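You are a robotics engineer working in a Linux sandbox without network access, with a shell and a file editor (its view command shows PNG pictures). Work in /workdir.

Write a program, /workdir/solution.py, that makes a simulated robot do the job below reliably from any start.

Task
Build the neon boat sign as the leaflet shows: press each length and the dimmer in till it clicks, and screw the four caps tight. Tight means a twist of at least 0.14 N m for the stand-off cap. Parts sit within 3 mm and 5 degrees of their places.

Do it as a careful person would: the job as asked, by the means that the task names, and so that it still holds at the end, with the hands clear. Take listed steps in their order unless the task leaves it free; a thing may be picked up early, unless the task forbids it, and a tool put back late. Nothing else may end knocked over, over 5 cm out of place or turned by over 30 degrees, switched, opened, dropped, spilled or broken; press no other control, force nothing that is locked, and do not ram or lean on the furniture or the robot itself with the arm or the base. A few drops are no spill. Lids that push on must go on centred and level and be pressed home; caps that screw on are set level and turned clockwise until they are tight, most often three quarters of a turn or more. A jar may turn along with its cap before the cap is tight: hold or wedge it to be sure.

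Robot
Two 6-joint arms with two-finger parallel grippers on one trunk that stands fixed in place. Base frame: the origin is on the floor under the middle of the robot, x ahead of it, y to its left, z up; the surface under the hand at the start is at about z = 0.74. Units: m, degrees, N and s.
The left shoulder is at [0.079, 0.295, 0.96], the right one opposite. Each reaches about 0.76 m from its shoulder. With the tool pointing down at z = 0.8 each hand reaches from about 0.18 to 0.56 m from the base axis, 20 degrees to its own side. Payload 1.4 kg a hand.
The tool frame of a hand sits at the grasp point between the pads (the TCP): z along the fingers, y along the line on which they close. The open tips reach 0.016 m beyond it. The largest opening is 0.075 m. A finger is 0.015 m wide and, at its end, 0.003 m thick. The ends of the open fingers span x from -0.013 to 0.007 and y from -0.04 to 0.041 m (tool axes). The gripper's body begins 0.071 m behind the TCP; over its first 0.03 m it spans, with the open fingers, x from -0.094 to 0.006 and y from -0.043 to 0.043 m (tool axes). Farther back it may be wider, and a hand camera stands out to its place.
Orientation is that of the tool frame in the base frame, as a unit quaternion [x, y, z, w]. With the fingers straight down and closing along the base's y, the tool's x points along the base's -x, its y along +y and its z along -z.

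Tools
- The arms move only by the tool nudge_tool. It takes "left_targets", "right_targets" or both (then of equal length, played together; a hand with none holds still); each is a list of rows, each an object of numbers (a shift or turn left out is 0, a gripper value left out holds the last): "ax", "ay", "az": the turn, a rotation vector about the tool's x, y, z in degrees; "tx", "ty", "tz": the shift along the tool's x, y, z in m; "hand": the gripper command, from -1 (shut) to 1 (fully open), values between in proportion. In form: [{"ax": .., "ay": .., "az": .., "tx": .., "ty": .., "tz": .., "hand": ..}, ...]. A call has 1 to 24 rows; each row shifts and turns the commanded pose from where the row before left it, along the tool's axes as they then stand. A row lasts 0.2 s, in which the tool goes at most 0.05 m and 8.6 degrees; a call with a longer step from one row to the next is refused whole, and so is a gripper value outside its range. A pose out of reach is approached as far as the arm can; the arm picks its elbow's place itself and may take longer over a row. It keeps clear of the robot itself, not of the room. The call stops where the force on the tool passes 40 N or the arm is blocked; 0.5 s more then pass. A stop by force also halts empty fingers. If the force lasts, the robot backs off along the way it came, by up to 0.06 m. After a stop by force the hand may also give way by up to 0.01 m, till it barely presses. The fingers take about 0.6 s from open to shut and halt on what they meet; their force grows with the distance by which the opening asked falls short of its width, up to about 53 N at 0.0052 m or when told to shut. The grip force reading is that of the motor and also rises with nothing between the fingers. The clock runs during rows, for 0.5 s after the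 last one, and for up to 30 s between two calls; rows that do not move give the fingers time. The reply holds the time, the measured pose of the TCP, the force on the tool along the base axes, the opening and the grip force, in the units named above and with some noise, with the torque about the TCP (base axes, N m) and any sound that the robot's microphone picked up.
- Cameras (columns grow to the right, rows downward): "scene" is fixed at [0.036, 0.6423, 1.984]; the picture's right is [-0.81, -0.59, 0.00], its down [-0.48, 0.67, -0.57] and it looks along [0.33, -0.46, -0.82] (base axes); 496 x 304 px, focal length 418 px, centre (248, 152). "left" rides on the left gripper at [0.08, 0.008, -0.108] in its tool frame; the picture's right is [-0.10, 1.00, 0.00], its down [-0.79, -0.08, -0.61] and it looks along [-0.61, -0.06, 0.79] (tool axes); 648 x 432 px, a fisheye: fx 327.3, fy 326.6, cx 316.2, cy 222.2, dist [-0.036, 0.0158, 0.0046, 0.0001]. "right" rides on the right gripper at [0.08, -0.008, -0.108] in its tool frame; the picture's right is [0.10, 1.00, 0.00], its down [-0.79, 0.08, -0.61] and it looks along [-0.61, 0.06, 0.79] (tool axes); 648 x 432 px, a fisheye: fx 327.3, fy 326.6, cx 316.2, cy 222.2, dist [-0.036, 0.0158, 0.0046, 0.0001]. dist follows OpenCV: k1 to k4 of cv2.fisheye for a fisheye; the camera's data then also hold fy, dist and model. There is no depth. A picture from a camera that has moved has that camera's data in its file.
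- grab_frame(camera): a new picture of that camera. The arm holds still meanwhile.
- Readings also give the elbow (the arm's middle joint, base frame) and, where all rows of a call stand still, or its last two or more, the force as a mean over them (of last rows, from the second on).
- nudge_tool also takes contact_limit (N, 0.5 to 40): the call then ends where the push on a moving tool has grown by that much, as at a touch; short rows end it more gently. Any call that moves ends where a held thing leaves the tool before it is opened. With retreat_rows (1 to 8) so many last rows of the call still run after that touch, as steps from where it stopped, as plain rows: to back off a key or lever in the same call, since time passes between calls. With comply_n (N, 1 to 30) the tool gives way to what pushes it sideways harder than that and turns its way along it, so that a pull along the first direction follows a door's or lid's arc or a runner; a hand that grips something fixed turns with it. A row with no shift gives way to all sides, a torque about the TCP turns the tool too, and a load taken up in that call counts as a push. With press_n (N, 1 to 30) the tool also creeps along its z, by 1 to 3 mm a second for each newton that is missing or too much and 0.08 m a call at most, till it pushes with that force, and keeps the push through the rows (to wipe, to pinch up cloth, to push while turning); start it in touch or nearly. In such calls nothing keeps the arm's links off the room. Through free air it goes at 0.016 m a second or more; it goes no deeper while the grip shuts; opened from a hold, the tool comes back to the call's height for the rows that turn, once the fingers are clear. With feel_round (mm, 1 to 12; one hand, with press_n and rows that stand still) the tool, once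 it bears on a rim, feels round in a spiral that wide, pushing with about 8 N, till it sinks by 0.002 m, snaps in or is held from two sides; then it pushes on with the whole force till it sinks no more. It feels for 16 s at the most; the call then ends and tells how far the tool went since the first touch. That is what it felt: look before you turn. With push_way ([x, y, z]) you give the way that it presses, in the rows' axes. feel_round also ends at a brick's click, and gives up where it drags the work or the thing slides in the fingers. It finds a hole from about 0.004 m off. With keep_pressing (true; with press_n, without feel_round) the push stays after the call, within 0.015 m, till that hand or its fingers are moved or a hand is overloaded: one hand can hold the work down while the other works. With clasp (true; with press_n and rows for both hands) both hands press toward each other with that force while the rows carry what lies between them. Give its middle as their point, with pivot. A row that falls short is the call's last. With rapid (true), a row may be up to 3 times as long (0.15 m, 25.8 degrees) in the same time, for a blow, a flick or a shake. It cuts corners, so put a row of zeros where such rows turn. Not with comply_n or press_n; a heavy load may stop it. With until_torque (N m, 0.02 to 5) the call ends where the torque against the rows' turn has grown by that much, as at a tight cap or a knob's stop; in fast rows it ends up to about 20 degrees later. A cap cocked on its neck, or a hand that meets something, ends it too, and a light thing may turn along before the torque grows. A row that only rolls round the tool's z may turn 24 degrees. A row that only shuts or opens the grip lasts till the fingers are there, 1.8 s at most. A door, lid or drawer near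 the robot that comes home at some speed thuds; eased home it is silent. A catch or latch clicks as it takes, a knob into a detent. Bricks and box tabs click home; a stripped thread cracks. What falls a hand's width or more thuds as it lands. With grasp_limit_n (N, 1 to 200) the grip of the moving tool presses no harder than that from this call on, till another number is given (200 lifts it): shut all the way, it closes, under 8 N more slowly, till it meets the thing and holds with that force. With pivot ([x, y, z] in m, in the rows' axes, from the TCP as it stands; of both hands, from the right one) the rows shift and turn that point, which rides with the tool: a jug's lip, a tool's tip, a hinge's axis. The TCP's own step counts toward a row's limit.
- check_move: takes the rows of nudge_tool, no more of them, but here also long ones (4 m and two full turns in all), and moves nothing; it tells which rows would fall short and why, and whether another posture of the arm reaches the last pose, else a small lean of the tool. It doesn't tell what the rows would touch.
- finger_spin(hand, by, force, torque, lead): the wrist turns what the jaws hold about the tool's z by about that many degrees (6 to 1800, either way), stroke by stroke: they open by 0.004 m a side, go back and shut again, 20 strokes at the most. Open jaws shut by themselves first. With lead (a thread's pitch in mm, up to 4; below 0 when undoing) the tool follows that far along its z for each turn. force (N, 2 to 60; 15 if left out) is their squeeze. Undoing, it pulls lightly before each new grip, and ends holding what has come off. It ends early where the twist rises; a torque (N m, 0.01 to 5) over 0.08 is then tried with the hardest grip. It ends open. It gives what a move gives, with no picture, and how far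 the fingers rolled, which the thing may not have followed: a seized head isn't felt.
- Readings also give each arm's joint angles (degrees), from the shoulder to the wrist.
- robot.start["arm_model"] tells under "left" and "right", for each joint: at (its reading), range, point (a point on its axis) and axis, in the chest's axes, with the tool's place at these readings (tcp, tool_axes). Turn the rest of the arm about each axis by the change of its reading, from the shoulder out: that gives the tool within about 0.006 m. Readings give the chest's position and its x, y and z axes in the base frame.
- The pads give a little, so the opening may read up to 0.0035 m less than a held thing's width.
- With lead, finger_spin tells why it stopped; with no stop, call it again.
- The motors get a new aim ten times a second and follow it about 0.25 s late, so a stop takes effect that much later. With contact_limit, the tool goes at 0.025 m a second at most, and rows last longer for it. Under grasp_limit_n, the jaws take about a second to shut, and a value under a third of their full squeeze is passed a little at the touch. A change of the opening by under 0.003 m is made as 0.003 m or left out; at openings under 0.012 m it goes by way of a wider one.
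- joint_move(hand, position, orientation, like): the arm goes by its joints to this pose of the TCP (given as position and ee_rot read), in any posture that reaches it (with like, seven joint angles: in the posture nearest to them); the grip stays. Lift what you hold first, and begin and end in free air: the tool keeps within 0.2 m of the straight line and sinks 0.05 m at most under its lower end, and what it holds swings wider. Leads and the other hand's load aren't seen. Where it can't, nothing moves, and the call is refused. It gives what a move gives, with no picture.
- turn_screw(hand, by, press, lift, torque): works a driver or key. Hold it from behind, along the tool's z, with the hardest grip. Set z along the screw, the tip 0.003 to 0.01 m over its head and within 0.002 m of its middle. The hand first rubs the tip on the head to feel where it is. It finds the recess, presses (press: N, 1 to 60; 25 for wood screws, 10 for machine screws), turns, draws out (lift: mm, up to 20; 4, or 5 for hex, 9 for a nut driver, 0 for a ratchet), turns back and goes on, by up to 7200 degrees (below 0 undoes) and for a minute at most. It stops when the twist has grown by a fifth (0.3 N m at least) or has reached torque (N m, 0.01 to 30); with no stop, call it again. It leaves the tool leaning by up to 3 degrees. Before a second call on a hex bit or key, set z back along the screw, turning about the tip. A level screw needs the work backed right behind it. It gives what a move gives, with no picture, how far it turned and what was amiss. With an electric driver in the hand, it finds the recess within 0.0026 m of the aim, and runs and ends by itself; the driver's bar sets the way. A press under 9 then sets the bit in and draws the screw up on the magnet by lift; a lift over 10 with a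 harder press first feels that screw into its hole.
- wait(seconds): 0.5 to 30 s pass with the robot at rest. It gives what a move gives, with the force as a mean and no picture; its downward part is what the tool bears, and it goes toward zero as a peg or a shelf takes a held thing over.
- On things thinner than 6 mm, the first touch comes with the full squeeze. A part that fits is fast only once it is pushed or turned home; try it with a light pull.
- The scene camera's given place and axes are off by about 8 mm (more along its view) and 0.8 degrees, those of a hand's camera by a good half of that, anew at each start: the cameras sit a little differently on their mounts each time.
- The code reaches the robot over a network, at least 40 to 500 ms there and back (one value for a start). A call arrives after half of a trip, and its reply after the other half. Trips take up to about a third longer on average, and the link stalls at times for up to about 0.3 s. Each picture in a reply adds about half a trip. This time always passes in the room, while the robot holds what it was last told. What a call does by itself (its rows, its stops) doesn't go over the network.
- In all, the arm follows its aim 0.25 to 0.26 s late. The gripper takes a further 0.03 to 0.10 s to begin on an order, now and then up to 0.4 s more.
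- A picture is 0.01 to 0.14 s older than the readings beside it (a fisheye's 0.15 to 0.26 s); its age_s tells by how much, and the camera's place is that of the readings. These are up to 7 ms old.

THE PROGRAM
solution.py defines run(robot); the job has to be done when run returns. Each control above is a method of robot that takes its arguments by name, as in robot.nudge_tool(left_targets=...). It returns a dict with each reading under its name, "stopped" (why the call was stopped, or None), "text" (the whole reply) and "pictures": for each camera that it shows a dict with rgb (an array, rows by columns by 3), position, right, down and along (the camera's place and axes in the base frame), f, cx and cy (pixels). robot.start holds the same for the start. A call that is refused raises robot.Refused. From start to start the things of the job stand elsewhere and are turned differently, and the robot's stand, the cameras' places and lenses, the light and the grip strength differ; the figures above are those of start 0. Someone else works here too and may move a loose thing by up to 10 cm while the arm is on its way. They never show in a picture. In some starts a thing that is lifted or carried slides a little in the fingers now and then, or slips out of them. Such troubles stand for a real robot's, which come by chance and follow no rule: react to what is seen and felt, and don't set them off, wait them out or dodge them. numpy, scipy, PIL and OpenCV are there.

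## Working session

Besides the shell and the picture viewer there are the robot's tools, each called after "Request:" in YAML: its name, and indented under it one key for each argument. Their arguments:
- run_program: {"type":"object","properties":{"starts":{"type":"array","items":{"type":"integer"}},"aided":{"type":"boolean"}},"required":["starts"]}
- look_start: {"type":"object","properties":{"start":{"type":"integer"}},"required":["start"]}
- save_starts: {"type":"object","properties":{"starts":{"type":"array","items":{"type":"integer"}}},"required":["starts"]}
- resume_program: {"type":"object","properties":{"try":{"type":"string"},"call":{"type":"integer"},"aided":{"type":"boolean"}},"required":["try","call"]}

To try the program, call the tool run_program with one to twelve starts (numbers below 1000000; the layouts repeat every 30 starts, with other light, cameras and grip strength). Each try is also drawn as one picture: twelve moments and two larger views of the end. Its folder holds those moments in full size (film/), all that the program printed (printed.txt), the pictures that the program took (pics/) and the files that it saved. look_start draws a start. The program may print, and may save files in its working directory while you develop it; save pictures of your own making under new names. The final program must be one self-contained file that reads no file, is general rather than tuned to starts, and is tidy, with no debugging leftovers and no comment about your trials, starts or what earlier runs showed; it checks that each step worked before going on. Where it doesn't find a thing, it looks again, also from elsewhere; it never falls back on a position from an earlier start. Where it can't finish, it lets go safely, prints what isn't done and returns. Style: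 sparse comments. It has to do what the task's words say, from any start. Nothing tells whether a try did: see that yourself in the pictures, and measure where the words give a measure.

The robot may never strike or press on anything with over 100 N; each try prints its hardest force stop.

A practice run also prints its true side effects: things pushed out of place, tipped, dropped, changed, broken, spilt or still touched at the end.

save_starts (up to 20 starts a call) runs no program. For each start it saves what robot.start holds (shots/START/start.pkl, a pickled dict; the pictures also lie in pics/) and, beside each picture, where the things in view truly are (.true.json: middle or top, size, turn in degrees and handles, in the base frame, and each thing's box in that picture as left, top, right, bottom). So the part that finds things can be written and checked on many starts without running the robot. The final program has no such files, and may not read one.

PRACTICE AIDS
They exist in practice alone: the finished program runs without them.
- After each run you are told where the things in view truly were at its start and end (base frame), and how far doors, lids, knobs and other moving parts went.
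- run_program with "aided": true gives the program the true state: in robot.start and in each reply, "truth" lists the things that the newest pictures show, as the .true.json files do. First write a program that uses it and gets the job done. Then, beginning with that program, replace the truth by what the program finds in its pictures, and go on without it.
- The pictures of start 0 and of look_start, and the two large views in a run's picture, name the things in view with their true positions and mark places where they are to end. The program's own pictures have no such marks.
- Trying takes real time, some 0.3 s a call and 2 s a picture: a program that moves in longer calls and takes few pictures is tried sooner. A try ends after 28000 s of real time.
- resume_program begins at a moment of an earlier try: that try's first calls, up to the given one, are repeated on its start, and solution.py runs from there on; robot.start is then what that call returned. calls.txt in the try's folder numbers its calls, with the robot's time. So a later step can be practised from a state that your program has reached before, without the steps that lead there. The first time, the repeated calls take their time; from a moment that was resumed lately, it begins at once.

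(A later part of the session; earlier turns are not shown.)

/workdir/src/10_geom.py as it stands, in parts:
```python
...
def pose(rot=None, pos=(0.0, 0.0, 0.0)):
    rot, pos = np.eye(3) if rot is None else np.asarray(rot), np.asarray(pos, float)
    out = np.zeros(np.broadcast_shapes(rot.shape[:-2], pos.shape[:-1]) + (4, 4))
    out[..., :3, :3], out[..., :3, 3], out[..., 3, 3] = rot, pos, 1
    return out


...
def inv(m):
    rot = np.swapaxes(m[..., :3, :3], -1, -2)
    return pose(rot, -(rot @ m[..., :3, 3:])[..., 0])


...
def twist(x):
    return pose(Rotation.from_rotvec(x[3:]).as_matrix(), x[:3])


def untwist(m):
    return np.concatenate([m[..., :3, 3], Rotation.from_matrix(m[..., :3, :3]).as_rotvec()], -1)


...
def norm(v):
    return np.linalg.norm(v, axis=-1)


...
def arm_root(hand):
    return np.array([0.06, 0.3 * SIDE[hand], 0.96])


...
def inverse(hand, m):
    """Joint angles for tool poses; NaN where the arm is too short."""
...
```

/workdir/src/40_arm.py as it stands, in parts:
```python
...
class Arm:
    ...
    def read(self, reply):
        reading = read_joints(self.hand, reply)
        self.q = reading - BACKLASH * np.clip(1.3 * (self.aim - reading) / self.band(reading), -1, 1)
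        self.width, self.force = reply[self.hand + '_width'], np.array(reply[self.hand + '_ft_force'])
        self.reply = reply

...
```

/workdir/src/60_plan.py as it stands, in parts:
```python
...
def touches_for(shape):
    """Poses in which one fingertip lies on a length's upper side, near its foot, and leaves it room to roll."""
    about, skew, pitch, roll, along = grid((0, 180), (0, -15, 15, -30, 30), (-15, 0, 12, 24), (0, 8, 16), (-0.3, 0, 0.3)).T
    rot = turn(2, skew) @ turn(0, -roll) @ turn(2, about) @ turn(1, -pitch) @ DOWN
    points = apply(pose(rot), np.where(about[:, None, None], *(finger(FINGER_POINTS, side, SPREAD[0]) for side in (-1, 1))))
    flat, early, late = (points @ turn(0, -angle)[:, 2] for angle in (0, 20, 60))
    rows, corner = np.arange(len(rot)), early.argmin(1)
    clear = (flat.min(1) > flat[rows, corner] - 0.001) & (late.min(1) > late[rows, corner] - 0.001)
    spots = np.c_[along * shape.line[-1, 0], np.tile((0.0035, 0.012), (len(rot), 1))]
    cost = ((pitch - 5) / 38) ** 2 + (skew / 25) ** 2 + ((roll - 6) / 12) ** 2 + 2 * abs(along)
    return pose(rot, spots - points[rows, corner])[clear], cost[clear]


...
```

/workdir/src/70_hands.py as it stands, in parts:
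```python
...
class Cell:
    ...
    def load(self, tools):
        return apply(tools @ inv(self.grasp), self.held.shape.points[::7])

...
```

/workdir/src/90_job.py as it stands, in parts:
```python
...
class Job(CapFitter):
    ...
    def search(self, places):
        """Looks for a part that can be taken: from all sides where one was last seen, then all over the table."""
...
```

```bash
cd /workdir; cat src/10_geom.py; sed -n 1,164p src/20_shapes.py
```

```text
"""Builds the neon boat sign with two arms, working from the hand cameras."""
import contextlib
import copy
import functools
import itertools
import re

import cv2
import numpy as np
from scipy.spatial.transform import Rotation

TABLE_Z = 0.74
BOARD_Z = 0.7665
UP = np.array([0.0, 0.0, 1.0])
DOWN = np.diag([-1.0, 1.0, -1.0])
SIDE = {'left': 1, 'right': -1}


class Trouble(Exception):
    """A step did not work out; it may be tried again."""


# ---------------------------------------------------------------- geometry

def pose(rot=None, pos=(0.0, 0.0, 0.0)):
    rot, pos = np.eye(3) if rot is None else np.asarray(rot), np.asarray(pos, float)
    out = np.zeros(np.broadcast_shapes(rot.shape[:-2], pos.shape[:-1]) + (4, 4))
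    out[..., :3, :3], out[..., :3, 3], out[..., 3, 3] = rot, pos, 1
    return out


def turn(axis, degrees):
    a = np.radians(degrees)
    i, j = (axis + 1) % 3, (axis + 2) % 3
    out = np.zeros(np.shape(a) + (3, 3))
    out[..., axis, axis] = 1
    out[..., i, i] = out[..., j, j] = np.cos(a)
    out[..., j, i], out[..., i, j] = np.sin(a), -np.sin(a)
    return out


def inv(m):
    rot = np.swapaxes(m[..., :3, :3], -1, -2)
    return pose(rot, -(rot @ m[..., :3, 3:])[..., 0])


def apply(m, points):
    points = np.asarray(points, float)
    if m.ndim == 2:
        return points @ m[:3, :3].T + m[:3, 3]
    return points @ np.swapaxes(m[..., :3, :3], -1, -2) + m[..., None, :3, 3]


def twist(x):
    return pose(Rotation.from_rotvec(x[3:]).as_matrix(), x[:3])


def untwist(m):
    return np.concatenate([m[..., :3, 3], Rotation.from_matrix(m[..., :3, :3]).as_rotvec()], -1)


def shifted(m, offset):
    out = np.array(m)
    out[..., :3, 3] += offset
    return out


def flat_pose(x, y, z, yaw):
    return pose(turn(2, yaw), np.stack(np.broadcast_arrays(x, y, z), -1))


def yaw_of(m):
    return np.degrees(np.arctan2(m[..., 1, 0], m[..., 0, 0]))


def unit(v):
    return v / np.maximum(np.linalg.norm(v, axis=-1, keepdims=True), 1e-12)


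def norm(v):
    return np.linalg.norm(v, axis=-1)


def angle_between(a, b):
    return np.degrees(np.arccos(np.clip(np.sum(unit(a) * unit(b), -1), -1, 1)))


def blend(a, b, count):
    """Poses on the straight way from a to b, without a."""
    t = np.arange(1, count + 1)[:, None] / count
    spin = untwist(inv(a) @ b)[3:]
    return pose(a[:3, :3] @ Rotation.from_rotvec(spin * t).as_matrix(), a[:3, 3] + t * (b[:3, 3] - a[:3, 3]))


def grid(*axes):
    return np.stack(np.meshgrid(*axes, indexing='ij'), -1).reshape(-1, len(axes))


# ---------------------------------------------------------------- kinematics

JOINT_AXES = (2, 1, 1, 1, 2, 0)
LINKS = ((0.02, 0, 0), (0, 0, 0.264), (0.245, 0, 0.06), (0.0741, 0, 0), (0, 0, 0))
FLANGE = pose([[0, 0, 1], [0, 1, 0], [-1, 0, 0]], (0.1663, 0, -0.044))
LINK_MASSES = ((1, 1.47, (0, 0, 0.13)), (2, 0.98, (0.12, 0, 0.055)), (3, 0.47, (0.055, 0, 0.03)),
               (4, 0.4, (0, 0, 0)), (5, 0.75, (0.07, 0, -0.01)))
HAND_BALLS = np.array([(0.063, 0, -0.115, 0.039), (-0.03, 0, -0.057, 0.08)])  # centre and radius
BASE_CORNER = (0.158, 0.425, 0.845)


def arm_root(hand):
    return np.array([0.06, 0.3 * SIDE[hand], 0.96])


def link_frames(hand, q):
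    frames = [pose(turn(2, q[..., 0]), arm_root(hand))]
    for j in range(1, 6):
        frames.append(frames[-1] @ pose(turn(JOINT_AXES[j], q[..., j]), LINKS[j - 1]))
    return frames


def forward(hand, q):
    return link_frames(hand, q)[-1] @ FLANGE


def inverse(hand, m):
    """Joint angles for tool poses; NaN where the arm is too short."""
    rot = m[..., :3, :3]
    wrist = m[..., :3, 3] - 0.1663 * rot[..., 2] - 0.044 * rot[..., 0] - arm_root(hand)
    q1 = np.degrees(np.arctan2(wrist[..., 1], wrist[..., 0]))
    local = turn(2, -q1) @ rot
    q5 = np.degrees(np.arcsin(np.clip(local[..., 1, 2], -1, 1)))
    pitch = np.arctan2(-local[..., 2, 2], local[..., 0, 2])
    rest = turn(2, -q5) @ turn(1, -np.degrees(pitch)) @ local
    q6 = np.degrees(np.arctan2(rest[..., 2, 1], rest[..., 1, 1]))
    out = np.hypot(wrist[..., 0], wrist[..., 1]) - 0.02 - 0.0741 * np.cos(pitch)
    high = wrist[..., 2] + 0.0741 * np.sin(pitch)
    a, b, d = 0.264, np.hypot(0.245, 0.06), np.hypot(out, high)
    with np.errstate(invalid='ignore'):
        q2 = np.degrees(np.arctan2(out, high) - np.arccos((a * a + d * d - b * b) / (2 * a * d)))
        q3 = np.degrees(np.pi / 2 - np.arccos((a * a + b * b - d * d) / (2 * a * b)) + np.arctan2(0.06, 0.245))
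    return np.stack([q1, q2, q3, np.degrees(pitch) - q2 - q3, q5, q6], -1)


def jacobian(hand, q, point=None):
    """Rows: shift of the point (m) and turn (rad) for one radian of each joint."""
    frames = link_frames(hand, q)
    point = (frames[-1] @ FLANGE)[..., :3, 3] if point is None else point
    axes = [f[..., :3, a] for f, a in zip(frames, JOINT_AXES)]
    return np.stack([np.concatenate([np.cross(a, point - f[..., :3, 3]), a], -1) for a, f in zip(axes, frames)], -1)


def off_body(hand, q):
    """The room between the hand and the robot's base or the arm's post, as the robot itself reckons it."""
    balls = apply(forward(hand, q), HAND_BALLS[:, :3])
    base, post = norm((abs(balls) - BASE_CORNER).clip(0)), norm(balls[..., :2] - arm_root(hand)[:2]) - 0.053
    return (np.minimum(base, post) - HAND_BALLS[:, 3]).min(-1)


def weight_torque(hand, q):
    frames = link_frames(hand, q)
    torque, mass, moment = np.zeros(np.shape(q)), 0.0, 0.0
    for j, m, centre in LINK_MASSES[::-1]:
        mass += m
        moment = moment + m * (frames[j][..., :3, :3] @ np.array(centre, float) + frames[j][..., :3, 3])
        lever, axis = moment - mass * frames[j][..., :3, 3], frames[j][..., :3, JOINT_AXES[j]]
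        torque[..., j] = 9.81 * (lever[..., 0] * axis[..., 1] - lever[..., 1] * axis[..., 0])
    return torque


def read_joints(hand, reply):
    """Joint readings, sharpened by the finer reading of the tool's position."""
    j, side = reply[hand + '_joint angles'], SIDE[hand]
    q = np.array([-side * j[0], j[1], j[3] - 90, j[4], side * (j[5] - 90), -side * j[6]])
    jac = np.radians(jacobian(hand, q)[:3])
    miss = np.array(reply[hand + '_position']) - forward(hand, q)[:3, 3]
    return q + jac.T @ np.linalg.solve(jac @ jac.T + np.eye(3) * 0.002 ** 2, miss)

# ---------------------------------------------------------------- the kit (mm; board: x right, y up)

MM = 0.001
BOARD_HALF = np.array([0.18, 0.135])
CLIP_HEIGHT, SEAT_HEIGHT = 0.0105, 0.002
STUDS = grid((160, -160), (-115, 115))
D_SECTION = np.array([(-6, 4.5), (-6, 0), (-2, 0), (2, 0), (6, 0), (6, 4.5)]
                     + [(6 * np.cos(a), 9 + 6 * np.sin(a)) for a in np.linspace(0, np.pi, 9)]) * MM


def resample(line, step):
    run = np.concatenate([[0], np.cumsum(norm(np.diff(line, axis=0)))])
    at = np.linspace(0, run[-1], max(int(round(run[-1] / step)), 1) + 1)
    return np.stack([np.interp(at, run, column) for column in line.T], 1)


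def filleted(corners, radius):
    corners = np.array(corners, float)
    out = [corners[0]]
    for a, b, c in zip(corners, corners[1:], corners[2:]):
        u, v = unit(a - b), unit(c - b)
        half = np.arccos(u @ v) / 2
        centre = b + unit(u + v) * radius / np.sin(half)
        spokes = [b + w * radius / np.tan(half) - centre for w in (u, v)]
        out += list(centre + radius * unit(np.linspace(*spokes, 16)))
    return np.array(out + [corners[-1]])


def tangents(line):
    return unit(np.gradient(line, axis=0))


def sweep(line, section):
    across = np.cross(UP, tangents(line))
    return line[:, None] + across[:, None] * section[:, :1] + UP * section[:, 1:]


def in_view(eye, points, cores, lead=0.012):
    """Whether the rays to the points pass by the lengths with these cores, as far as they lie by the lead before them."""
    along = unit(points - eye) @ (cores - eye).T
    return ~np.any((norm(cores - eye) ** 2 - along ** 2 < 0.006 ** 2) & (along < norm(points - eye)[:, None] - lead), 1)


class Shape:
    """A solid made of rings, resting on z = 0, with the line along which it can be gripped."""

    def __init__(self, name, colour, rings, line, width, turns=(0,)):
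        self.name, self.colour, self.rings, self.line, self.width, self.turns = name, colour, rings, line, width, turns
        self.points = rings.reshape(-1, 3)
        self.height, self.radius = self.points[:, 2].max(), norm(self.points[:, :2]).max()
        self.upright, self.on_side, self.core, self.centre = self, None, rings[2:-2].mean(1), line.mean(0)
        self.length = 0 if line[:, 1].any() else np.ptp(line[:, 0])  # of a straight part
        along, around = np.diff(rings, axis=0), np.roll(rings, -1, 1) - rings
        faces = unit(np.cross(around[:-1] + around[1:], along + np.roll(along, -1, 1)))
        edges = [(rings[:-1] + along / 2, along, faces, np.roll(faces, 1, 1))]
        for end, sign in ((0, -1), (-1, 1)):
            lid = np.broadcast_to(sign * unit(along[end].mean(0)), faces[end].shape)
            edges.append((rings[end] + around[end] / 2, around[end], faces[end], lid))
        self.edges = [np.concatenate([e[i].reshape(-1, 3) for e in edges]) for i in range(4)]
        self.end = np.repeat([0, 1, 2], [e[0].size // 3 for e in edges])

    def outline(self, eye):
        """Points of the silhouette seen from the eye, the outward directions there, and the end that each is on."""
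        at, along, first, second = self.edges
        rim = np.sum((eye - at) * first, 1) * np.sum((eye - at) * second, 1) < 0
        at, out = at[rim], unit(np.cross(along[rim], eye - at[rim]))
        out *= np.sign(np.sum(out * (first + second)[rim], 1, keepdims=True))
        free = in_view(eye, at + 0.0015 * out, self.core, -np.inf)
        return at[free], out[free], self.end[rim][free]

    def span(self, hold):
        """How far apart it holds the pads."""
        return self.length if self.length and abs(hold[0, 1]) > 0.9 else self.width

    def squashed(self, grasp, scale):
        """The shape as it looks when it gives between the pads."""
        rings = apply(grasp, apply(inv(grasp), self.rings) * (1, scale, 1))
        return Shape(self.name, self.colour, rings, self.line, self.width)


def make_length(name, colour, path, turns=(0,)):
    line = resample(np.c_[path, np.zeros(len(path))] * MM, 0.004)
    shape = Shape(name, colour, sweep(line, D_SECTION), line, 0.012, turns)
    if len(path) == 2:
        foot_to_the_left = pose(turn(0, 90), (0, 0.0075, 0.006))
        shape.on_side = Shape(name, colour, apply(foot_to_the_left, shape.rings), line, 0.015)
        shape.on_side.upright = shape
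    return shape


def make_straight(name, colour, length):
    return make_length(name, colour, [(-length / 2, 0), (length / 2, 0)], (0, 180))


def make_dimmer():
    line = np.linspace((-0.025, 0, 0), (0.025, 0, 0), 13)
    section = resample(np.array([(-13, 0), (13, 0), (13, 15), (-13, 15), (-13, 0)]) * MM, 0.0041)[:-1]
    return Shape('dimmer', 'grey', sweep(line, section), line, 0.026, (0, 180))


def make_cap():
    rim = turn(2, np.arange(0, 360, 7.5)) @ (0.012, 0, 0)
    return Shape('cap', 'steel', rim + np.linspace(0, 0.012, 3)[:, None, None] * UP, np.zeros((1, 3)), 0.024, range(0, 360, 15))


def make_stud():
    rim = turn(2, np.arange(0, 360, 30)) @ (MM, 0, 0)
    rings = np.array([radius * rim + z * MM * UP for radius, z in ((3.2, -2), (3.2, 2), (3.2, 5.8), (2, 7))])
    return Shape('stud', 'steel', rings, np.zeros((1, 3)), 0.0064)


STUD = make_stud()


class Place:
    """Where a part belongs on the board, and the clips that take it."""

    def __init__(self, shape, x, y, clips=(), yaw=0):
        self.shape, self.seat = shape, flat_pose(x * MM, y * MM, SEAT_HEIGHT, yaw)
        self.clips, self.state = np.reshape(clips, (-1, 2)) * MM, 'empty'
        self.turned, self.tries = 0, 0


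def make_places():
    """The leaflet's steps, in their order."""
    u, a = np.linspace(-58, 58, 117), np.linspace(0, np.pi, 90)
    wave = make_length('wave', 'blue', np.c_[u, 4.9 * np.sin(u * np.pi / 29)], (0, 180))
    hull = make_length('hull', 'red', filleted([(-82, 15), (-56, -15), (56, -15), (82, 15)], 18))
    jib = make_length('jib', 'green', filleted([(28, 44), (-34, -44), (28, -44)], 9))
    mainsail = make_length('mainsail', 'pink', filleted([(-32, 49), (38, -49), (-32, -49)], 9))
    sun = make_length('sun', 'orange', np.c_[40 * np.cos(a), 40 * np.sin(a) - 20])
    gull = make_length('gull', 'white', filleted([(-24, 7.5), (0, -8), (24, 7.5)], 9))
    cap = make_cap()
    return [Place(wave, -70, -108, [(-29, 0), (29, 0)]), Place(wave, 70, -108, [(-29, 0), (29, 0)]),
            Place(hull, -60, -59, [(-42, -15), (42, -15)]),
            Place(make_straight('deck line', 'white', 104), -60, -41, [(-34.5, 0), (34.5, 0)]),
            Place(make_straight('mast', 'white', 140), -60, 48, [(-49, 0), (30.5, 0)], 90),
            Place(make_straight('pennant', 'red', 36), -25, 113, [(0, 0)]),
            Place(jib, -114, 32, [(17.5, 28.5), (6, -44)]),
            Place(mainsail, -2, 37, [(-19.5, 31.5), (-7.5, -49)]),
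            Place(make_straight('horizon', 'purple', 112), 108, -22, [(-28, 0), (28, 0)]),
            Place(sun, 108, 16, [(-30, 6.7), (30, 6.7)]),
            Place(make_straight('long gleam', 'yellow', 72), 108, -50, [(-24.5, 0), (24.5, 0)]),
            Place(make_straight('short gleam', 'yellow', 40), 108, -78, [(0, 0)]),
            Place(gull, 52, 100.5, [(-14.6, 1), (14.6, 1)]), Place(gull, 112, 74.4, [(-14.6, 1), (14.6, 1)]),
            Place(make_dimmer(), -150, 58, [(0, 0)], 90)] + [Place(cap, x, y, [(0, 0)]) for x, y in STUDS]


# ---------------------------------------------------------------- the hand (tool frame)

MOUNT = {'left': pose(Rotation.from_matrix([[-0.0972, -0.7871, -0.6091], [0.9953, -0.0768, -0.0596],
                                            [0.0002, -0.6121, 0.7908]]).as_matrix(), (0.0798, 0.0079, -0.1073)),
         'right': pose(Rotation.from_matrix([[0.0978, -0.787, -0.6091], [0.9952, 0.0773, 0.06],
                                             [-0.0002, -0.6121, 0.7908]]).as_matrix(), (0.0799, -0.0079, -0.1073))}
FINGER_CORNERS = np.array([
    [(5.94, 0, 16), (6.41, 2.37, 16), (6.41, 7.23, -11.49), (6.51, 23.21, -50), (-4.49, -0.82, 16), (-46.71, 1.56, -31.18)],
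    [(5.25, 0, 16), (6.62, 2.87, 16), (6.34, 7.87, -11.12), (6.62, 23.69, -50), (-4.43, -0.13, 16), (-46.81, 2.18, -31.08)]]) * MM
FINGER_RINGS = np.array([[(6.4, 0, z), (6.4, thick, z), (back, thick, z), (back, 0, z)] for z, thick, back in
                         ((16, 2.7, -4.5), (-11.3, 7.6, -29), (-31, 15.6, -47), (-50, 23.5, -52), (-71, 24, -52))]) * MM
WIDE_OPEN = 0.075


def finger(points, side, opening):
    return (points + np.array([0, opening / 2, 0])) * np.array([1, side, 1])
```

```bash
cd /workdir; python3 - <<'E'
from dev.sub import sub
sub('/workdir/src/60_plan.py',"np.tile((0.0035, 0.012), (len(rot), 1))","np.tile((0.0018, 0.012), (len(rot), 1))")
E
cat > tmp/bl.py <<'E'
exec(open('/workdir/dev/an.py').read())
import sys
def rowpose(r): return twist(np.r_[r.get('tx',0),r.get('ty',0),r.get('tz',0),np.radians([r.get('ax',0),r.get('ay',0),r.get('az',0)])])
def meas(rep,h): return pose(Rotation.from_quat(rep[h+'_ee_rot']).as_matrix(),rep[h+'_position'])
out=[]
for d in sorted(glob.glob('/workdir/runs/0[23][0-9]_*/calls.pkl')):
    run=d.split('/')[3]
    if int(run[:3])<26: continue
    shots,calls=pickle.load(open(d,'rb'))
    cmd={};last={}
    for n,name,k,rep in calls:
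        if name=='grab_frame': continue
        if name=='joint_move':
            cmd[k['hand']]=pose(Rotation.from_quat(k['orientation']).as_matrix(),k['position'])
        elif name=='nudge_tool':
            for h in ('left','right'):
                rows=k.get(h+'_targets')
                if not rows or h not in cmd or cmd[h] is None: continue
                P=[cmd[h]]
                for r in rows: P.append(P[-1]@rowpose(r))
                P=np.array(P);cmd[h]=P[-1]
                m0=meas(last[h],h) if h in last else None;m1=meas(rep,h)
                if m0 is not None:
                    dist=norm(P[:,:3,3]-m1[:3,3])*1000
                    ang=np.degrees(norm(untwist(inv(m1)@P)[:,3:]))
                    moved=norm(m1[:3,3]-m0[:3,3])*1000
                    st=rep['stopped']
                    if st or (moved<25 and dist.max()>50):
                        row=int(re.search(r'row (\d+)',rep['text']).group(1)) if st and re.search(r'row (\d+)',rep['text']) else None
                        out.append((run,n,h,'B' if st and 'blocked' in st else 'F' if st and 'force' in st else 'S' if st else '-',row,len(rows),dist,ang,moved,rep['time_s']-last[h]['time_s'],norm(m1[:2,3]-arm_root(h)[:2]),'snap' in rep['text'],inverse(h,P),inverse(h,m1),norm(P[:,:3,3]-m0[:3,3])*1000))
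                if rep['stopped']: cmd[h]=None
        for h in ('left','right'):
            if h+'_position' in rep: last[h]=rep
pickle.dump(out,open('/workdir/tmp/bl.pkl','wb'))
for o in out:
    if o[3] in 'B':
        print(o[0],o[1],o[2][0],o[3],o[4],o[5],'d',o[14][max(o[4]-3,0):o[4]+2].round(),'max %.0f'%o[14].max(),'ang',o[7][o[4]].round(),'moved %.0f t %.1f r %.2f'%o[8:11],o[11])
ok=[o for o in out if o[3]=='-']
print(len(ok),np.percentile([o[14].max() for o in ok],[50,75,90,97,100]),np.percentile([o[7].max() for o in ok],[50,75,90,97,100]))
for o in sorted(ok,key=lambda o:-o[14].max())[:25]: print(o[0],o[1],o[2][0],o[5],'max %.0f'%o[14].max(),'ang',o[7].max().round(),'moved %.0f t %.1f r %.2f'%o[8:11],o[11])
E
python3 tmp/bl.py
```

```text
026_start11 355 l B 3 3 d [111. 134. 157. 157.] max 157 ang 23.0 moved 5 t 2.1 r 0.64 False
026_start11 365 l B 5 5 d [ 70.  94. 117. 117.] max 117 ang 18.0 moved 1 t 4.3 r 0.64 False
026_start11 377 l B 5 5 d [ 68.  92. 116. 116.] max 116 ang 18.0 moved 4 t 2.5 r 0.65 False
026_start11 388 l B 5 5 d [ 69.  93. 117. 117.] max 117 ang 18.0 moved 0 t 2.5 r 0.64 False
026_start11 472 r B 3 3 d [ 93. 115. 137. 137.] max 137 ang 21.0 moved 4 t 2.2 r 0.57 True
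026_start11 797 r B 3 3 d [105. 129. 153. 153.] max 153 ang 23.0 moved 6 t 2.0 r 0.62 False
026_start11 810 r B 5 5 d [ 67.  90. 112. 112.] max 112 ang 17.0 moved 0 t 2.5 r 0.62 False
026_start11 820 r B 3 3 d [106. 127. 148. 148.] max 148 ang 22.0 moved 5 t 2.1 r 0.61 False
026_start11 829 r B 5 5 d [ 67.  89. 111. 111.] max 111 ang 17.0 moved 0 t 2.5 r 0.62 False
026_start11 841 l B 4 4 d [ 55.  87. 119. 119.] max 119 ang 17.0 moved 1 t 2.3 r 0.66 False
026_start11 855 r B 3 3 d [106. 126. 146. 146.] max 146 ang 24.0 moved 13 t 2.1 r 0.62 True
026_start17 250 l B 3 3 d [103. 129. 156. 156.] max 156 ang 23.0 moved 2 t 2.3 r 0.63 False
026_start17 267 r B 3 3 d [109. 132. 155. 155.] max 155 ang 24.0 moved 9 t 2.3 r 0.64 False
026_start17 277 r B 4 4 d [ 57.  85. 111. 111.] max 111 ang 18.0 moved 4 t 2.4 r 0.63 False
026_start17 290 l B 4 4 d [ 56.  86. 116. 116.] max 116 ang 18.0 moved 4 t 2.5 r 0.64 False
026_start17 300 l B 5 5 d [ 70.  92. 115. 115.] max 115 ang 17.0 moved 1 t 2.7 r 0.64 False
026_start17 315 r B 3 3 d [102. 126. 150. 150.] max 150 ang 23.0 moved 8 t 2.2 r 0.63 False
026_start17 326 l B 5 5 d [ 71.  94. 117. 117.] max 117 ang 18.0 moved 4 t 2.7 r 0.64 False
026_start20 279 l B 4 4 d [107. 104. 102. 102.] max 110 ang 8.0 moved 8 t 2.3 r 0.51 False
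026_start5 297 l B 3 3 d [ 97. 118. 140. 140.] max 140 ang 23.0 moved 4 t 2.2 r 0.58 False
026_start5 531 l B 3 3 d [ 99. 119. 138. 138.] max 138 ang 22.0 moved 7 t 2.1 r 0.59 False
026_start5 579 r B 3 7 d [133. 124. 116. 108. 101.] max 133 ang 16.0 moved 14 t 1.5 r 0.49 False
026_start5 1023 l B 4 4 d [ 53.  82. 111. 111.] max 111 ang 17.0 moved 1 t 4.9 r 0.61 False
026_start8 1198 r B 3 3 d [111. 121. 131. 131.] max 131 ang 24.0 moved 15 t 1.8 r 0.41 False
026_start8 1415 l B 3 3 d [ 92. 115. 137. 137.] max 137 ang 22.0 moved 3 t 2.0 r 0.58 False
026_start8 1439 l B 3 3 d [ 89. 112. 136. 136.] max 136 ang 22.0 moved 3 t 2.0 r 0.57 True
028_start11 60 r B 5 5 d [117. 140. 140. 140.] max 140 ang 22.0 moved 2 t 2.1 r 0.63 False
028_start11 70 r B 5 5 d [117. 140. 140. 140.] max 140 ang 22.0 moved 3 t 2.0 r 0.63 False
028_start11 80 r B 5 5 d [117. 140. 140. 140.] max 140 ang 22.0 moved 2 t 4.3 r 0.63 False
028_start17 60 r B 5 5 d [119. 142. 142. 142.] max 142 ang 22.0 moved 2 t 2.2 r 0.63 False
028_start17 71 r B 5 5 d [120. 144. 144. 144.] max 144 ang 22.0 moved 3 t 2.3 r 0.63 False
028_start17 82 r B 5 5 d [121. 144. 144. 144.] max 144 ang 23.0 moved 3 t 2.3 r 0.63 False
028_start4 60 r B 5 5 d [116. 138. 138. 138.] max 138 ang 21.0 moved 2 t 2.2 r 0.64 False
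028_start4 81 r B 5 5 d [119. 143. 143. 143.] max 143 ang 22.0 moved 3 t 2.2 r 0.64 False
029_start0 141 l B 10 18 d [201. 220. 240. 259. 259.] max 259 ang 43.0 moved 5 t 2.8 r 0.62 False
029_start0 255 l B 9 16 d [207. 231. 254. 254. 254.] max 254 ang 41.0 moved 2 t 2.6 r 0.64 False
029_start11 181 l B 9 17 d [205. 228. 250. 273. 273.] max 273 ang 46.0 moved 3 t 2.4 r 0.64 False
029_start13 175 r B 11 16 d [214. 234. 234. 234. 234.] max 234 ang 39.0 moved 0 t 2.7 r 0.60 False
029_start13 189 r B 8 13 d [192. 219. 219. 219. 219.] max 219 ang 34.0 moved 2 t 2.3 r 0.61 False
029_start13 201 l B 9 16 d [223. 248. 273. 273. 273.] max 273 ang 44.0 moved 4 t 2.2 r 0.64 False
029_start13 216 r B 9 15 d [188. 210. 232. 232. 232.] max 232 ang 37.0 moved 5 t 2.4 r 0.61 False
029_start13 230 l B 8 16 d [184. 208. 231. 254. 254.] max 254 ang 40.0 moved 4 t 2.2 r 0.63 False
029_start17 155 l B 9 17 d [187. 209. 229. 250. 250.] max 250 ang 39.0 moved 5 t 2.5 r 0.63 False
029_start17 168 l B 8 16 d [179. 202. 224. 246. 246.] max 246 ang 39.0 moved 8 t 2.3 r 0.62 False
029_start17 234 r B 10 17 d [205. 226. 246. 246. 246.] max 246 ang 40.0 moved 2 t 2.7 r 0.62 False
029_start22 84 l B 7 7 d [82. 86. 88. 88.] max 88 ang 1.0 moved 87 t 3.0 r 0.70 False
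029_start4 135 l B 10 17 d [205. 225. 245. 245. 245.] max 245 ang 39.0 moved 3 t 2.7 r 0.63 False
029_start4 150 r B 9 14 d [202. 225. 225. 225. 225.] max 225 ang 35.0 moved 1 t 2.3 r 0.62 False
029_start4 164 l B 10 16 d [240. 264. 264. 264. 264.] max 264 ang 42.0 moved 4 t 2.4 r 0.63 False
029_start4 177 r B 10 15 d [206. 227. 227. 227. 227.] max 227 ang 36.0 moved 1 t 2.5 r 0.61 False
029_start4 189 l B 9 16 d [210. 233. 256. 256. 256.] max 256 ang 40.0 moved 3 t 2.4 r 0.64 False
029_start4 203 r B 9 15 d [186. 209. 231. 231. 231.] max 231 ang 34.0 moved 6 t 2.3 r 0.62 False
029_start4 214 l B 10 13 d [196. 196. 196. 196. 152.] max 196 ang 31.0 moved 4 t 2.6 r 0.63 False
029_start7 113 l B 9 17 d [192. 214. 235. 256. 256.] max 256 ang 42.0 moved 3 t 2.4 r 0.63 False
029_start7 126 r B 9 16 d [200. 223. 245. 245. 245.] max 245 ang 40.0 moved 2 t 2.2 r 0.61 True
030_start0 209 l B 9 16 d [208. 232. 255. 255. 255.] max 255 ang 42.0 moved 3 t 2.7 r 0.63 False
030_start0 222 l B 9 17 d [203. 226. 248. 269. 269.] max 269 ang 46.0 moved 2 t 2.6 r 0.64 False
030_start11 85 l B 10 18 d [215. 236. 257. 277. 277.] max 277 ang 47.0 moved 4 t 2.4 r 0.63 False
030_start11 116 l B 9 17 d [202. 225. 247. 268. 268.] max 268 ang 43.0 moved 13 t 2.4 r 0.64 False
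030_start11 147 l B 9 18 d [190. 211. 232. 252. 272.] max 272 ang 42.0 moved 5 t 2.4 r 0.63 False
030_start11 206 r B 9 19 d [207. 230. 252. 274. 295.] max 295 ang 46.0 moved 2 t 2.5 r 0.66 False
030_start13 87 l B 9 16 d [197. 219. 241. 241. 241.] max 241 ang 39.0 moved 0 t 2.3 r 0.62 False
030_start17 262 l B 9 17 d [194. 216. 237. 258. 258.] max 258 ang 41.0 moved 6 t 2.4 r 0.63 False
030_start17 279 r B 10 16 d [234. 257. 257. 257. 257.] max 257 ang 42.0 moved 2 t 2.6 r 0.63 True
030_start4 112 l B 9 16 d [206. 230. 254. 254. 254.] max 254 ang 40.0 moved 5 t 2.4 r 0.64 False
030_start4 123 l B 10 17 d [215. 237. 258. 258. 258.] max 258 ang 41.0 moved 5 t 2.5 r 0.64 False
030_start5 90 l B 10 15 d [187. 205. 205. 205. 205.] max 205 ang 35.0 moved 1 t 2.4 r 0.58 False
030_start7 86 l B 10 17 d [215. 236. 257. 257. 257.] max 257 ang 42.0 moved 1 t 2.4 r 0.63 False
030_start7 104 r B 9 16 d [201. 223. 245. 245. 245.] max 245 ang 40.0 moved 1 t 2.3 r 0.61 False
030_start7 121 l B 9 16 d [221. 245. 269. 269. 269.] max 269 ang 44.0 moved 17 t 2.4 r 0.64 False
030_start7 137 r B 9 16 d [205. 228. 250. 250. 250.] max 250 ang 41.0 moved 1 t 2.2 r 0.61 True
415 [ 89.29 116.4  140.31 195.25 223.41] [ 12.98  18.82  28.42  34.41 116.1 ]
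030_start11 205 r 15 max 223 ang 37.0 moved 7 t 3.9 r 0.66 False
029_start11 192 l 14 max 217 ang 35.0 moved 5 t 3.3 r 0.64 True
030_start11 222 l 14 max 216 ang 35.0 moved 3 t 3.4 r 0.64 True
030_start11 84 l 15 max 212 ang 36.0 moved 7 t 4.0 r 0.64 False
030_start11 146 l 15 max 209 ang 34.0 moved 9 t 3.9 r 0.64 False
030_start11 115 l 15 max 207 ang 34.0 moved 7 t 4.1 r 0.64 False
029_start11 180 l 14 max 206 ang 34.0 moved 8 t 3.8 r 0.64 False
029_start13 200 l 13 max 205 ang 34.0 moved 6 t 3.3 r 0.64 False
030_start0 221 l 14 max 205 ang 34.0 moved 3 t 4.5 r 0.64 False
030_start7 120 l 14 max 204 ang 33.0 moved 4 t 3.4 r 0.64 False
029_start4 163 l 12 max 201 ang 32.0 moved 3 t 3.1 r 0.64 False
030_start17 261 l 13 max 196 ang 31.0 moved 6 t 4.1 r 0.63 False
030_start4 122 l 13 max 195 ang 31.0 moved 4 t 3.8 r 0.64 False
030_start0 208 l 13 max 195 ang 31.0 moved 5 t 4.2 r 0.63 False
030_start7 85 l 13 max 195 ang 31.0 moved 5 t 3.8 r 0.63 False
029_start4 188 l 12 max 195 ang 30.0 moved 4 t 3.0 r 0.64 False
029_start17 245 r 13 max 195 ang 31.0 moved 3 t 3.4 r 0.63 True
029_start7 112 l 13 max 194 ang 31.0 moved 7 t 3.6 r 0.63 False
030_start17 278 r 13 max 194 ang 32.0 moved 8 t 3.4 r 0.63 False
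029_start0 140 l 14 max 194 ang 32.0 moved 6 t 4.3 r 0.62 False
029_start13 229 l 12 max 194 ang 30.0 moved 2 t 3.0 r 0.63 False
029_start0 254 l 12 max 193 ang 31.0 moved 5 t 3.9 r 0.64 False
030_start4 111 l 13 max 192 ang 30.0 moved 7 t 3.8 r 0.64 False
030_start7 136 r 13 max 192 ang 31.0 moved 4 t 3.2 r 0.62 False
029_start17 154 l 13 max 190 ang 30.0 moved 8 t 3.7 r 0.63 False
```

```bash
cd /workdir; cat > tmp/bl2.py <<'E'
import pickle,numpy as np
np.set_printoptions(precision=1,suppress=True,linewidth=200)
out=pickle.load(open('/workdir/tmp/bl.pkl','rb'))
rows=[]
for o in out:
    if int(o[0][:3])<29 or o[3] not in 'B-' or o[14].max()<150: continue
    L=o[12]-o[13]
    if np.isnan(L).any(): continue
    if o[3]=='B':
        r=o[4];rows.append((abs(L[:r+1]).max(0),'B',o[0],o[1],L[r-2],L[r-1],L[r],o[14][r-1:r+1]))
    else: rows.append((abs(L).max(0),'-',o[0],o[1],o[14].max()))
for r in sorted(rows,key=lambda r:r[0][3]): print(*r[1:4],r[0],*r[4:])
E
python3 tmp/bl2.py
```

```text
- 030_start5 89 [ 0.4  8.9  5.5  9.8 10.9  1.3] 163.8913250219299
- 029_start4 202 [ 1.5  7.1  8.2 11.   6.9  1.7] 178.17291296351948
- 029_start13 188 [ 0.2  9.3  5.3 11.   0.7  0.7] 166.9118790596386
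- 030_start13 102 [ 0.5  9.5  4.9 11.7  0.7  1.5] 168.53319902141044
- 029_start4 149 [ 0.7  9.6  5.  11.9  1.1  0.2] 171.85133190204368
- 029_start4 176 [ 0.5  9.7  4.5 12.2  6.3  1.3] 172.53266768180563
- 029_start4 134 [ 0.2  9.3  6.1 12.7 10.3  0.8] 189.45046715407375
- 029_start17 167 [ 0.2  9.7  6.1 13.2  4.5  1. ] 188.51860264445403
- 029_start13 174 [ 0.   9.2  4.6 13.4 10.6  0.8] 180.55730372277432
B 030_start5 90 [ 1.  12.2  5.8 13.4 13.9  1.5] [  1.   12.2   5.8  13.4 -13.9   1.5] [  1.   12.2   5.8  13.4 -13.9   1.5] [  1.   12.2   5.8  13.4 -13.9   1.5] [205.5 205.5]
- 030_start13 86 [ 0.1  9.4  5.6 13.4  2.4  1.4] 184.77785269031054
B 029_start4 203 [ 0.6 13.4  5.7 13.5 12.2  1.9] [ -0.   11.8   5.4  12.2 -10.9  -0.8] [ -0.1  13.4   5.7  13.5 -12.2  -1.2] [ -0.1  13.4   5.7  13.5 -12.2  -1.2] [231. 231.]
- 029_start13 215 [ 0.5  9.1  4.6 13.5  7.8  2.4] 175.40702998920028
- 029_start17 154 [ 0.2  9.   6.1 13.5  7.   1.1] 190.04361645033003
- 029_start0 271 [ 0.2  9.5  5.5 13.5  5.7  1.3] 181.61981976751989
- 029_start17 233 [ 0.2  9.1  5.9 13.9  5.3  1.9] 187.42305016592036
B 029_start4 214 [ 1.  10.2  5.  14.  10.7  1.7] [ 0.3 10.2  5.  14.  10.7  0.4] [ 0.3 10.2  5.  14.  10.7  0.4] [ 0.3 10.2  5.  14.  10.7  0.4] [196.1 196.1]
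B 029_start13 189 [ 0.  13.4  6.  14.1  0.2  0.1] [-0.  13.4  6.  14.1 -0.2  0.1] [-0.  13.4  6.  14.1 -0.2  0.1] [-0.  13.4  6.  14.1 -0.2  0.1] [218.5 218.5]
- 030_start4 111 [ 0.2  9.3  5.3 14.2  5.1  1.8] 192.0616078541203
- 029_start7 125 [ 0.6  9.4  6.  14.2  3.1  0.4] 187.10668839281303
- 029_start7 112 [ 0.2  9.2  6.1 14.3  7.7  1.4] 194.233491632512
- 030_start0 208 [ 0.2  9.4  6.1 14.3  2.1  2.8] 194.92729560031378
- 029_start0 140 [ 0.2  9.7  5.  14.4 11.6  0.7] 194.03547432414842
- 030_start7 103 [ 0.5  9.6  5.6 14.5  2.7  0.5] 187.44136876795847
- 029_start13 229 [ 0.6  9.4  6.2 14.5  3.1  1.7] 193.92393689075695
- 030_start17 261 [ 0.2  9.2  6.  14.6  7.6  1.3] 196.03070862747308
- 030_start7 85 [ 0.1  9.4  5.8 14.7  7.2  1.4] 194.88209160310143
- 029_start0 254 [ 0.2  9.5  5.6 14.7  2.1  2.5] 193.2805646547949
- 030_start4 122 [ 0.2 10.   4.6 14.8  6.1  1.5] 195.4898624152259
- 030_start7 136 [ 0.5  9.4  6.1 14.8  3.8  0.8] 191.72023325615922
- 030_start11 146 [ 0.4  9.1  6.7 15.1 11.6  2.4] 208.9018640455031
- 029_start4 188 [ 0.8 10.1  4.9 15.4  3.   0.6] 194.8261840978008
- 029_start17 245 [ 0.2  9.7  5.5 15.4  3.5  0.8] 194.55995726871086
- 030_start0 221 [ 0.4  9.4  6.5 15.6  6.8  3. ] 204.82434719137348
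B 029_start4 150 [ 0.1 14.2  5.2 15.7  0.3  0.1] [ 0.1 14.2  5.2 15.7 -0.3  0.1] [ 0.1 14.2  5.2 15.7 -0.3  0.1] [ 0.1 14.2  5.2 15.7 -0.3  0.1] [225.1 225.1]
B 029_start4 177 [ 0.1 13.9  5.2 15.9  8.6  1. ] [ 0.1 13.9  5.2 15.9  8.6  1. ] [ 0.1 13.9  5.2 15.9  8.6  1. ] [ 0.1 13.9  5.2 15.9  8.6  1. ] [226.7 226.7]
B 029_start13 175 [ 0.2 13.6  5.8 15.9 15.1  0.7] [  0.2  13.6   5.8  15.9 -15.1   0.7] [  0.2  13.6   5.8  15.9 -15.1   0.7] [  0.2  13.6   5.8  15.9 -15.1   0.7] [233.9 233.9]
- 030_start7 120 [ 0.5  9.2  7.2 16.1  3.5  1. ] 204.28950760581688
- 029_start4 163 [ 0.7 10.   5.3 16.3  1.7  0.7] 200.849593464475
- 030_start11 115 [ 0.3  9.4  6.2 16.5  7.4  2.7] 206.8224707317594
B 029_start4 135 [ 0.2 14.2  5.1 16.5 13.7  1.4] [ 0.2 13.   4.5 15.3 12.5 -0.8] [ 0.2 14.2  5.1 16.5 13.7 -0.7] [ 0.2 14.2  5.1 16.5 13.7 -0.7] [245.2 245.2]
- 030_start11 84 [ 0.5  9.7  5.6 16.9 11.7  2.5] 212.1587647276875
- 030_start17 278 [ 0.4  8.8  5.8 17.2  3.6  0.6] 194.16626232358527
B 029_start17 155 [ 0.1 14.2  5.9 17.3 11.   1.2] [ 0.1 11.6  4.7 14.5  9.  -1. ] [ 0.1 12.9  5.3 15.9 10.  -1.1] [ 0.1 14.2  5.9 17.3 11.  -1.2] [229.4 249.9]
B 029_start17 168 [ 0.  14.1  5.9 17.7  7.   1.3] [-0.  11.3  4.6 14.3  5.5 -1.1] [ 0.  12.7  5.2 16.   6.2 -1.2] [ 0.  14.1  5.9 17.7  7.  -1.3] [224.2 246.1]
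- 029_start11 180 [ 0.3 10.5  3.7 17.9  5.6  3.1] 205.70150077627966
B 030_start13 87 [ 0.2 14.4  5.5 18.   4.3  1.4] [ 0.1 13.   4.8 16.4  3.9 -1.2] [ 0.2 14.4  5.5 18.   4.3 -1.4] [ 0.2 14.4  5.5 18.   4.3 -1.4] [241.2 241.2]
B 029_start17 234 [ 0.1 14.   6.1 18.   8.5  2.2] [ 0.  12.7  5.5 16.6 -7.7  2. ] [ 0.  14.   6.1 18.  -8.5  2.2] [ 0.  14.   6.1 18.  -8.5  2.2] [245.7 245.7]
B 029_start13 216 [ 0.7 13.3  5.3 18.   9.6  0.9] [ 0.2 12.   4.5 16.8  8.7  0.9] [ 0.2 13.3  5.3 18.   9.6  0.9] [ 0.2 13.3  5.3 18.   9.6  0.9] [231.6 231.6]
- 030_start11 205 [ 0.3 10.1  5.8 18.2  7.4  2.7] 223.40876077940447
B 030_start11 147 [ 0.2 12.9  5.9 18.3 15.6  2.8] [ 0.1 10.6  4.8 15.4 12.7 -2.4] [ 0.  11.8  5.4 16.9 14.2 -2.6] [ 0.  12.9  5.9 18.3 15.6 -2.8] [232.  252.4]
B 030_start4 112 [ 0.1 14.9  5.4 18.4  8.5  1.6] [ 0.1 13.5  4.7 16.9  7.6 -1.5] [ 0.1 14.9  5.4 18.4  8.5 -1.6] [ 0.1 14.9  5.4 18.4  8.5 -1.6] [254. 254.]
- 030_start11 222 [ 0.3  9.6  6.6 18.5  1.2  0.7] 216.13072967365792
B 029_start13 230 [ 0.3 14.1  7.1 18.6  5.   0.5] [ 0.2 11.4  5.6 15.   4.3  0.3] [ 0.3 12.7  6.3 16.8  4.6  0.4] [ 0.3 14.1  7.1 18.6  5.   0.5] [231.3 254.1]
B 030_start4 123 [ 0.2 14.6  5.2 18.7  8.6  2.2] [-0.  13.4  4.4 17.3  7.9 -2. ] [ 0.  14.6  5.2 18.7  8.6 -2.2] [ 0.  14.6  5.2 18.7  8.6 -2.2] [257.7 257.7]
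B 030_start7 86 [ 0.1 14.   6.9 18.9 11.5  1.6] [ 0.1 12.7  6.3 17.4 10.4 -1.4] [ 0.1 14.   6.9 18.9 11.5 -1.6] [ 0.1 14.   6.9 18.9 11.5 -1.6] [256.6 256.6]
B 030_start7 104 [ 0.1 13.7  7.  19.   4.4  0.5] [ 0.1 12.4  6.2 17.2 -4.   0.5] [ 0.1 13.7  7.  19.  -4.4  0.5] [ 0.1 13.7  7.  19.  -4.4  0.5] [245. 245.]
B 029_start0 255 [ 0.1 14.6  6.  19.1  3.8  2.9] [ 0.1 13.2  5.2 17.5  3.4 -2.6] [ 0.1 14.6  6.  19.1  3.8 -2.9] [ 0.1 14.6  6.  19.1  3.8 -2.9] [253.8 253.8]
B 029_start7 126 [ 0.1 13.6  6.7 19.2  4.8  0.2] [ 0.1 12.2  6.  17.4 -4.3  0.2] [ 0.1 13.6  6.7 19.2 -4.8  0.2] [ 0.1 13.6  6.7 19.2 -4.8  0.2] [244.5 244.5]
B 029_start7 113 [ 0.2 14.1  6.1 19.4 12.9  1.5] [-0.  11.6  4.7 16.4 10.5 -1.2] [ 0.  12.9  5.4 17.9 11.7 -1.3] [ 0.  14.1  6.1 19.4 12.9 -1.5] [235.3 256.1]
B 030_start17 262 [ 0.1 14.3  5.4 19.4 11.6  1.5] [ 0.  11.8  4.1 16.4  9.4 -1.1] [ 0.  13.1  4.7 17.9 10.5 -1.3] [ 0.  14.3  5.4 19.4 11.6 -1.5] [237.  257.8]
- 029_start11 192 [ 0.2  9.6  6.  19.5  0.9  0.7] 216.61048053223817
B 029_start0 141 [ 0.2 14.8  4.9 19.7 15.2  1.4] [-0.1 12.6  3.6 17.  12.6 -1.2] [-0.1 13.7  4.2 18.4 13.9 -1.3] [-0.1 14.8  4.9 19.7 15.2 -1.4] [239.9 259. ]
- 029_start13 200 [ 0.4  9.5  4.5 19.8  0.6  0.3] 205.02983059507295
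B 030_start7 137 [ 0.  13.7  6.6 20.3  5.   0.5] [ 0.  12.4  5.9 18.4  4.5  0.4] [ 0.  13.7  6.6 20.3  5.   0.5] [ 0.  13.7  6.6 20.3  5.   0.5] [250. 250.]
B 030_start0 209 [ 0.1 14.4  5.4 20.8  4.   3.3] [ 0.1 13.   4.6 19.1  3.6 -3. ] [ 0.1 14.4  5.4 20.8  4.  -3.3] [ 0.1 14.4  5.4 20.8  4.  -3.3] [255. 255.]
B 029_start4 189 [ 0.1 14.7  4.9 20.8  4.   0.6] [ 0.  13.4  4.  19.1 -3.7 -0.5] [ 0.1 14.7  4.9 20.8 -4.  -0.6] [ 0.1 14.7  4.9 20.8 -4.  -0.6] [256.3 256.3]
B 030_start11 116 [ 0.2 14.9  3.9 21.4  9.7  3.4] [ 0.  12.3  2.6 18.3  7.9 -2.8] [-0.  13.6  3.2 19.8  8.8 -3.1] [-0.  14.9  3.9 21.4  9.7 -3.4] [246.7 268.3]
B 030_start11 85 [ 0.2 14.6  5.5 21.7 16.4  3.5] [ 0.1 12.4  4.2 18.8 13.6 -3. ] [ 0.1 13.5  4.8 20.2 15.  -3.3] [ 0.1 14.6  5.5 21.7 16.4 -3.5] [256.6 276.7]
B 030_start17 279 [ 0.4 14.1  5.6 21.7  3.9  0.4] [ 0.  14.1  5.6 21.7  3.9  0.4] [ 0.  14.1  5.6 21.7  3.9  0.4] [ 0.  14.1  5.6 21.7  3.9  0.4] [256.9 256.9]
B 029_start11 181 [ 0.2 14.7  5.6 22.6  9.3  3.9] [-0.1 12.3  3.8 19.5  7.5 -3.3] [-0.1 13.5  4.7 21.   8.4 -3.6] [-0.  14.7  5.6 22.6  9.3 -3.9] [250.4 272.6]
B 029_start4 164 [ 0.2 15.3  4.2 22.8  0.8  0.2] [ 0.2 15.3  4.2 22.8  0.8  0.2] [ 0.2 15.3  4.2 22.8  0.8  0.2] [ 0.2 15.3  4.2 22.8  0.8  0.2] [263.6 263.6]
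B 030_start0 222 [ 0.2 14.7  5.4 22.9 10.   3.5] [ 0.1 12.2  4.2 19.3  8.4 -2.9] [ 0.2 13.5  4.8 21.1  9.2 -3.2] [ 0.2 14.7  5.4 22.9 10.  -3.5] [247.6 269.2]
B 030_start11 206 [ 0.2 14.9  4.  24.4 10.3  3. ] [-0.2 12.6  2.6 20.8 -8.2  2.5] [-0.2 13.7  3.3 22.6 -9.2  2.8] [ -0.2  14.9   4.   24.4 -10.3   3. ] [251.7 273.5]
B 030_start7 121 [ 0.4 12.7  6.9 24.4  3.5  0.9] [-0.3 11.3  6.3 22.5  2.9 -0.8] [-0.3 12.7  6.9 24.4  3.5 -0.8] [-0.3 12.7  6.9 24.4  3.5 -0.8] [268.9 268.9]
B 029_start13 201 [ 0.3 14.8  4.  25.7  0.2  0.2] [ 0.  13.5  3.  24.   0.2  0. ] [ 0.1 14.8  4.  25.7  0.2  0. ] [ 0.1 14.8  4.  25.7  0.2  0. ] [272.9 272.9]
```

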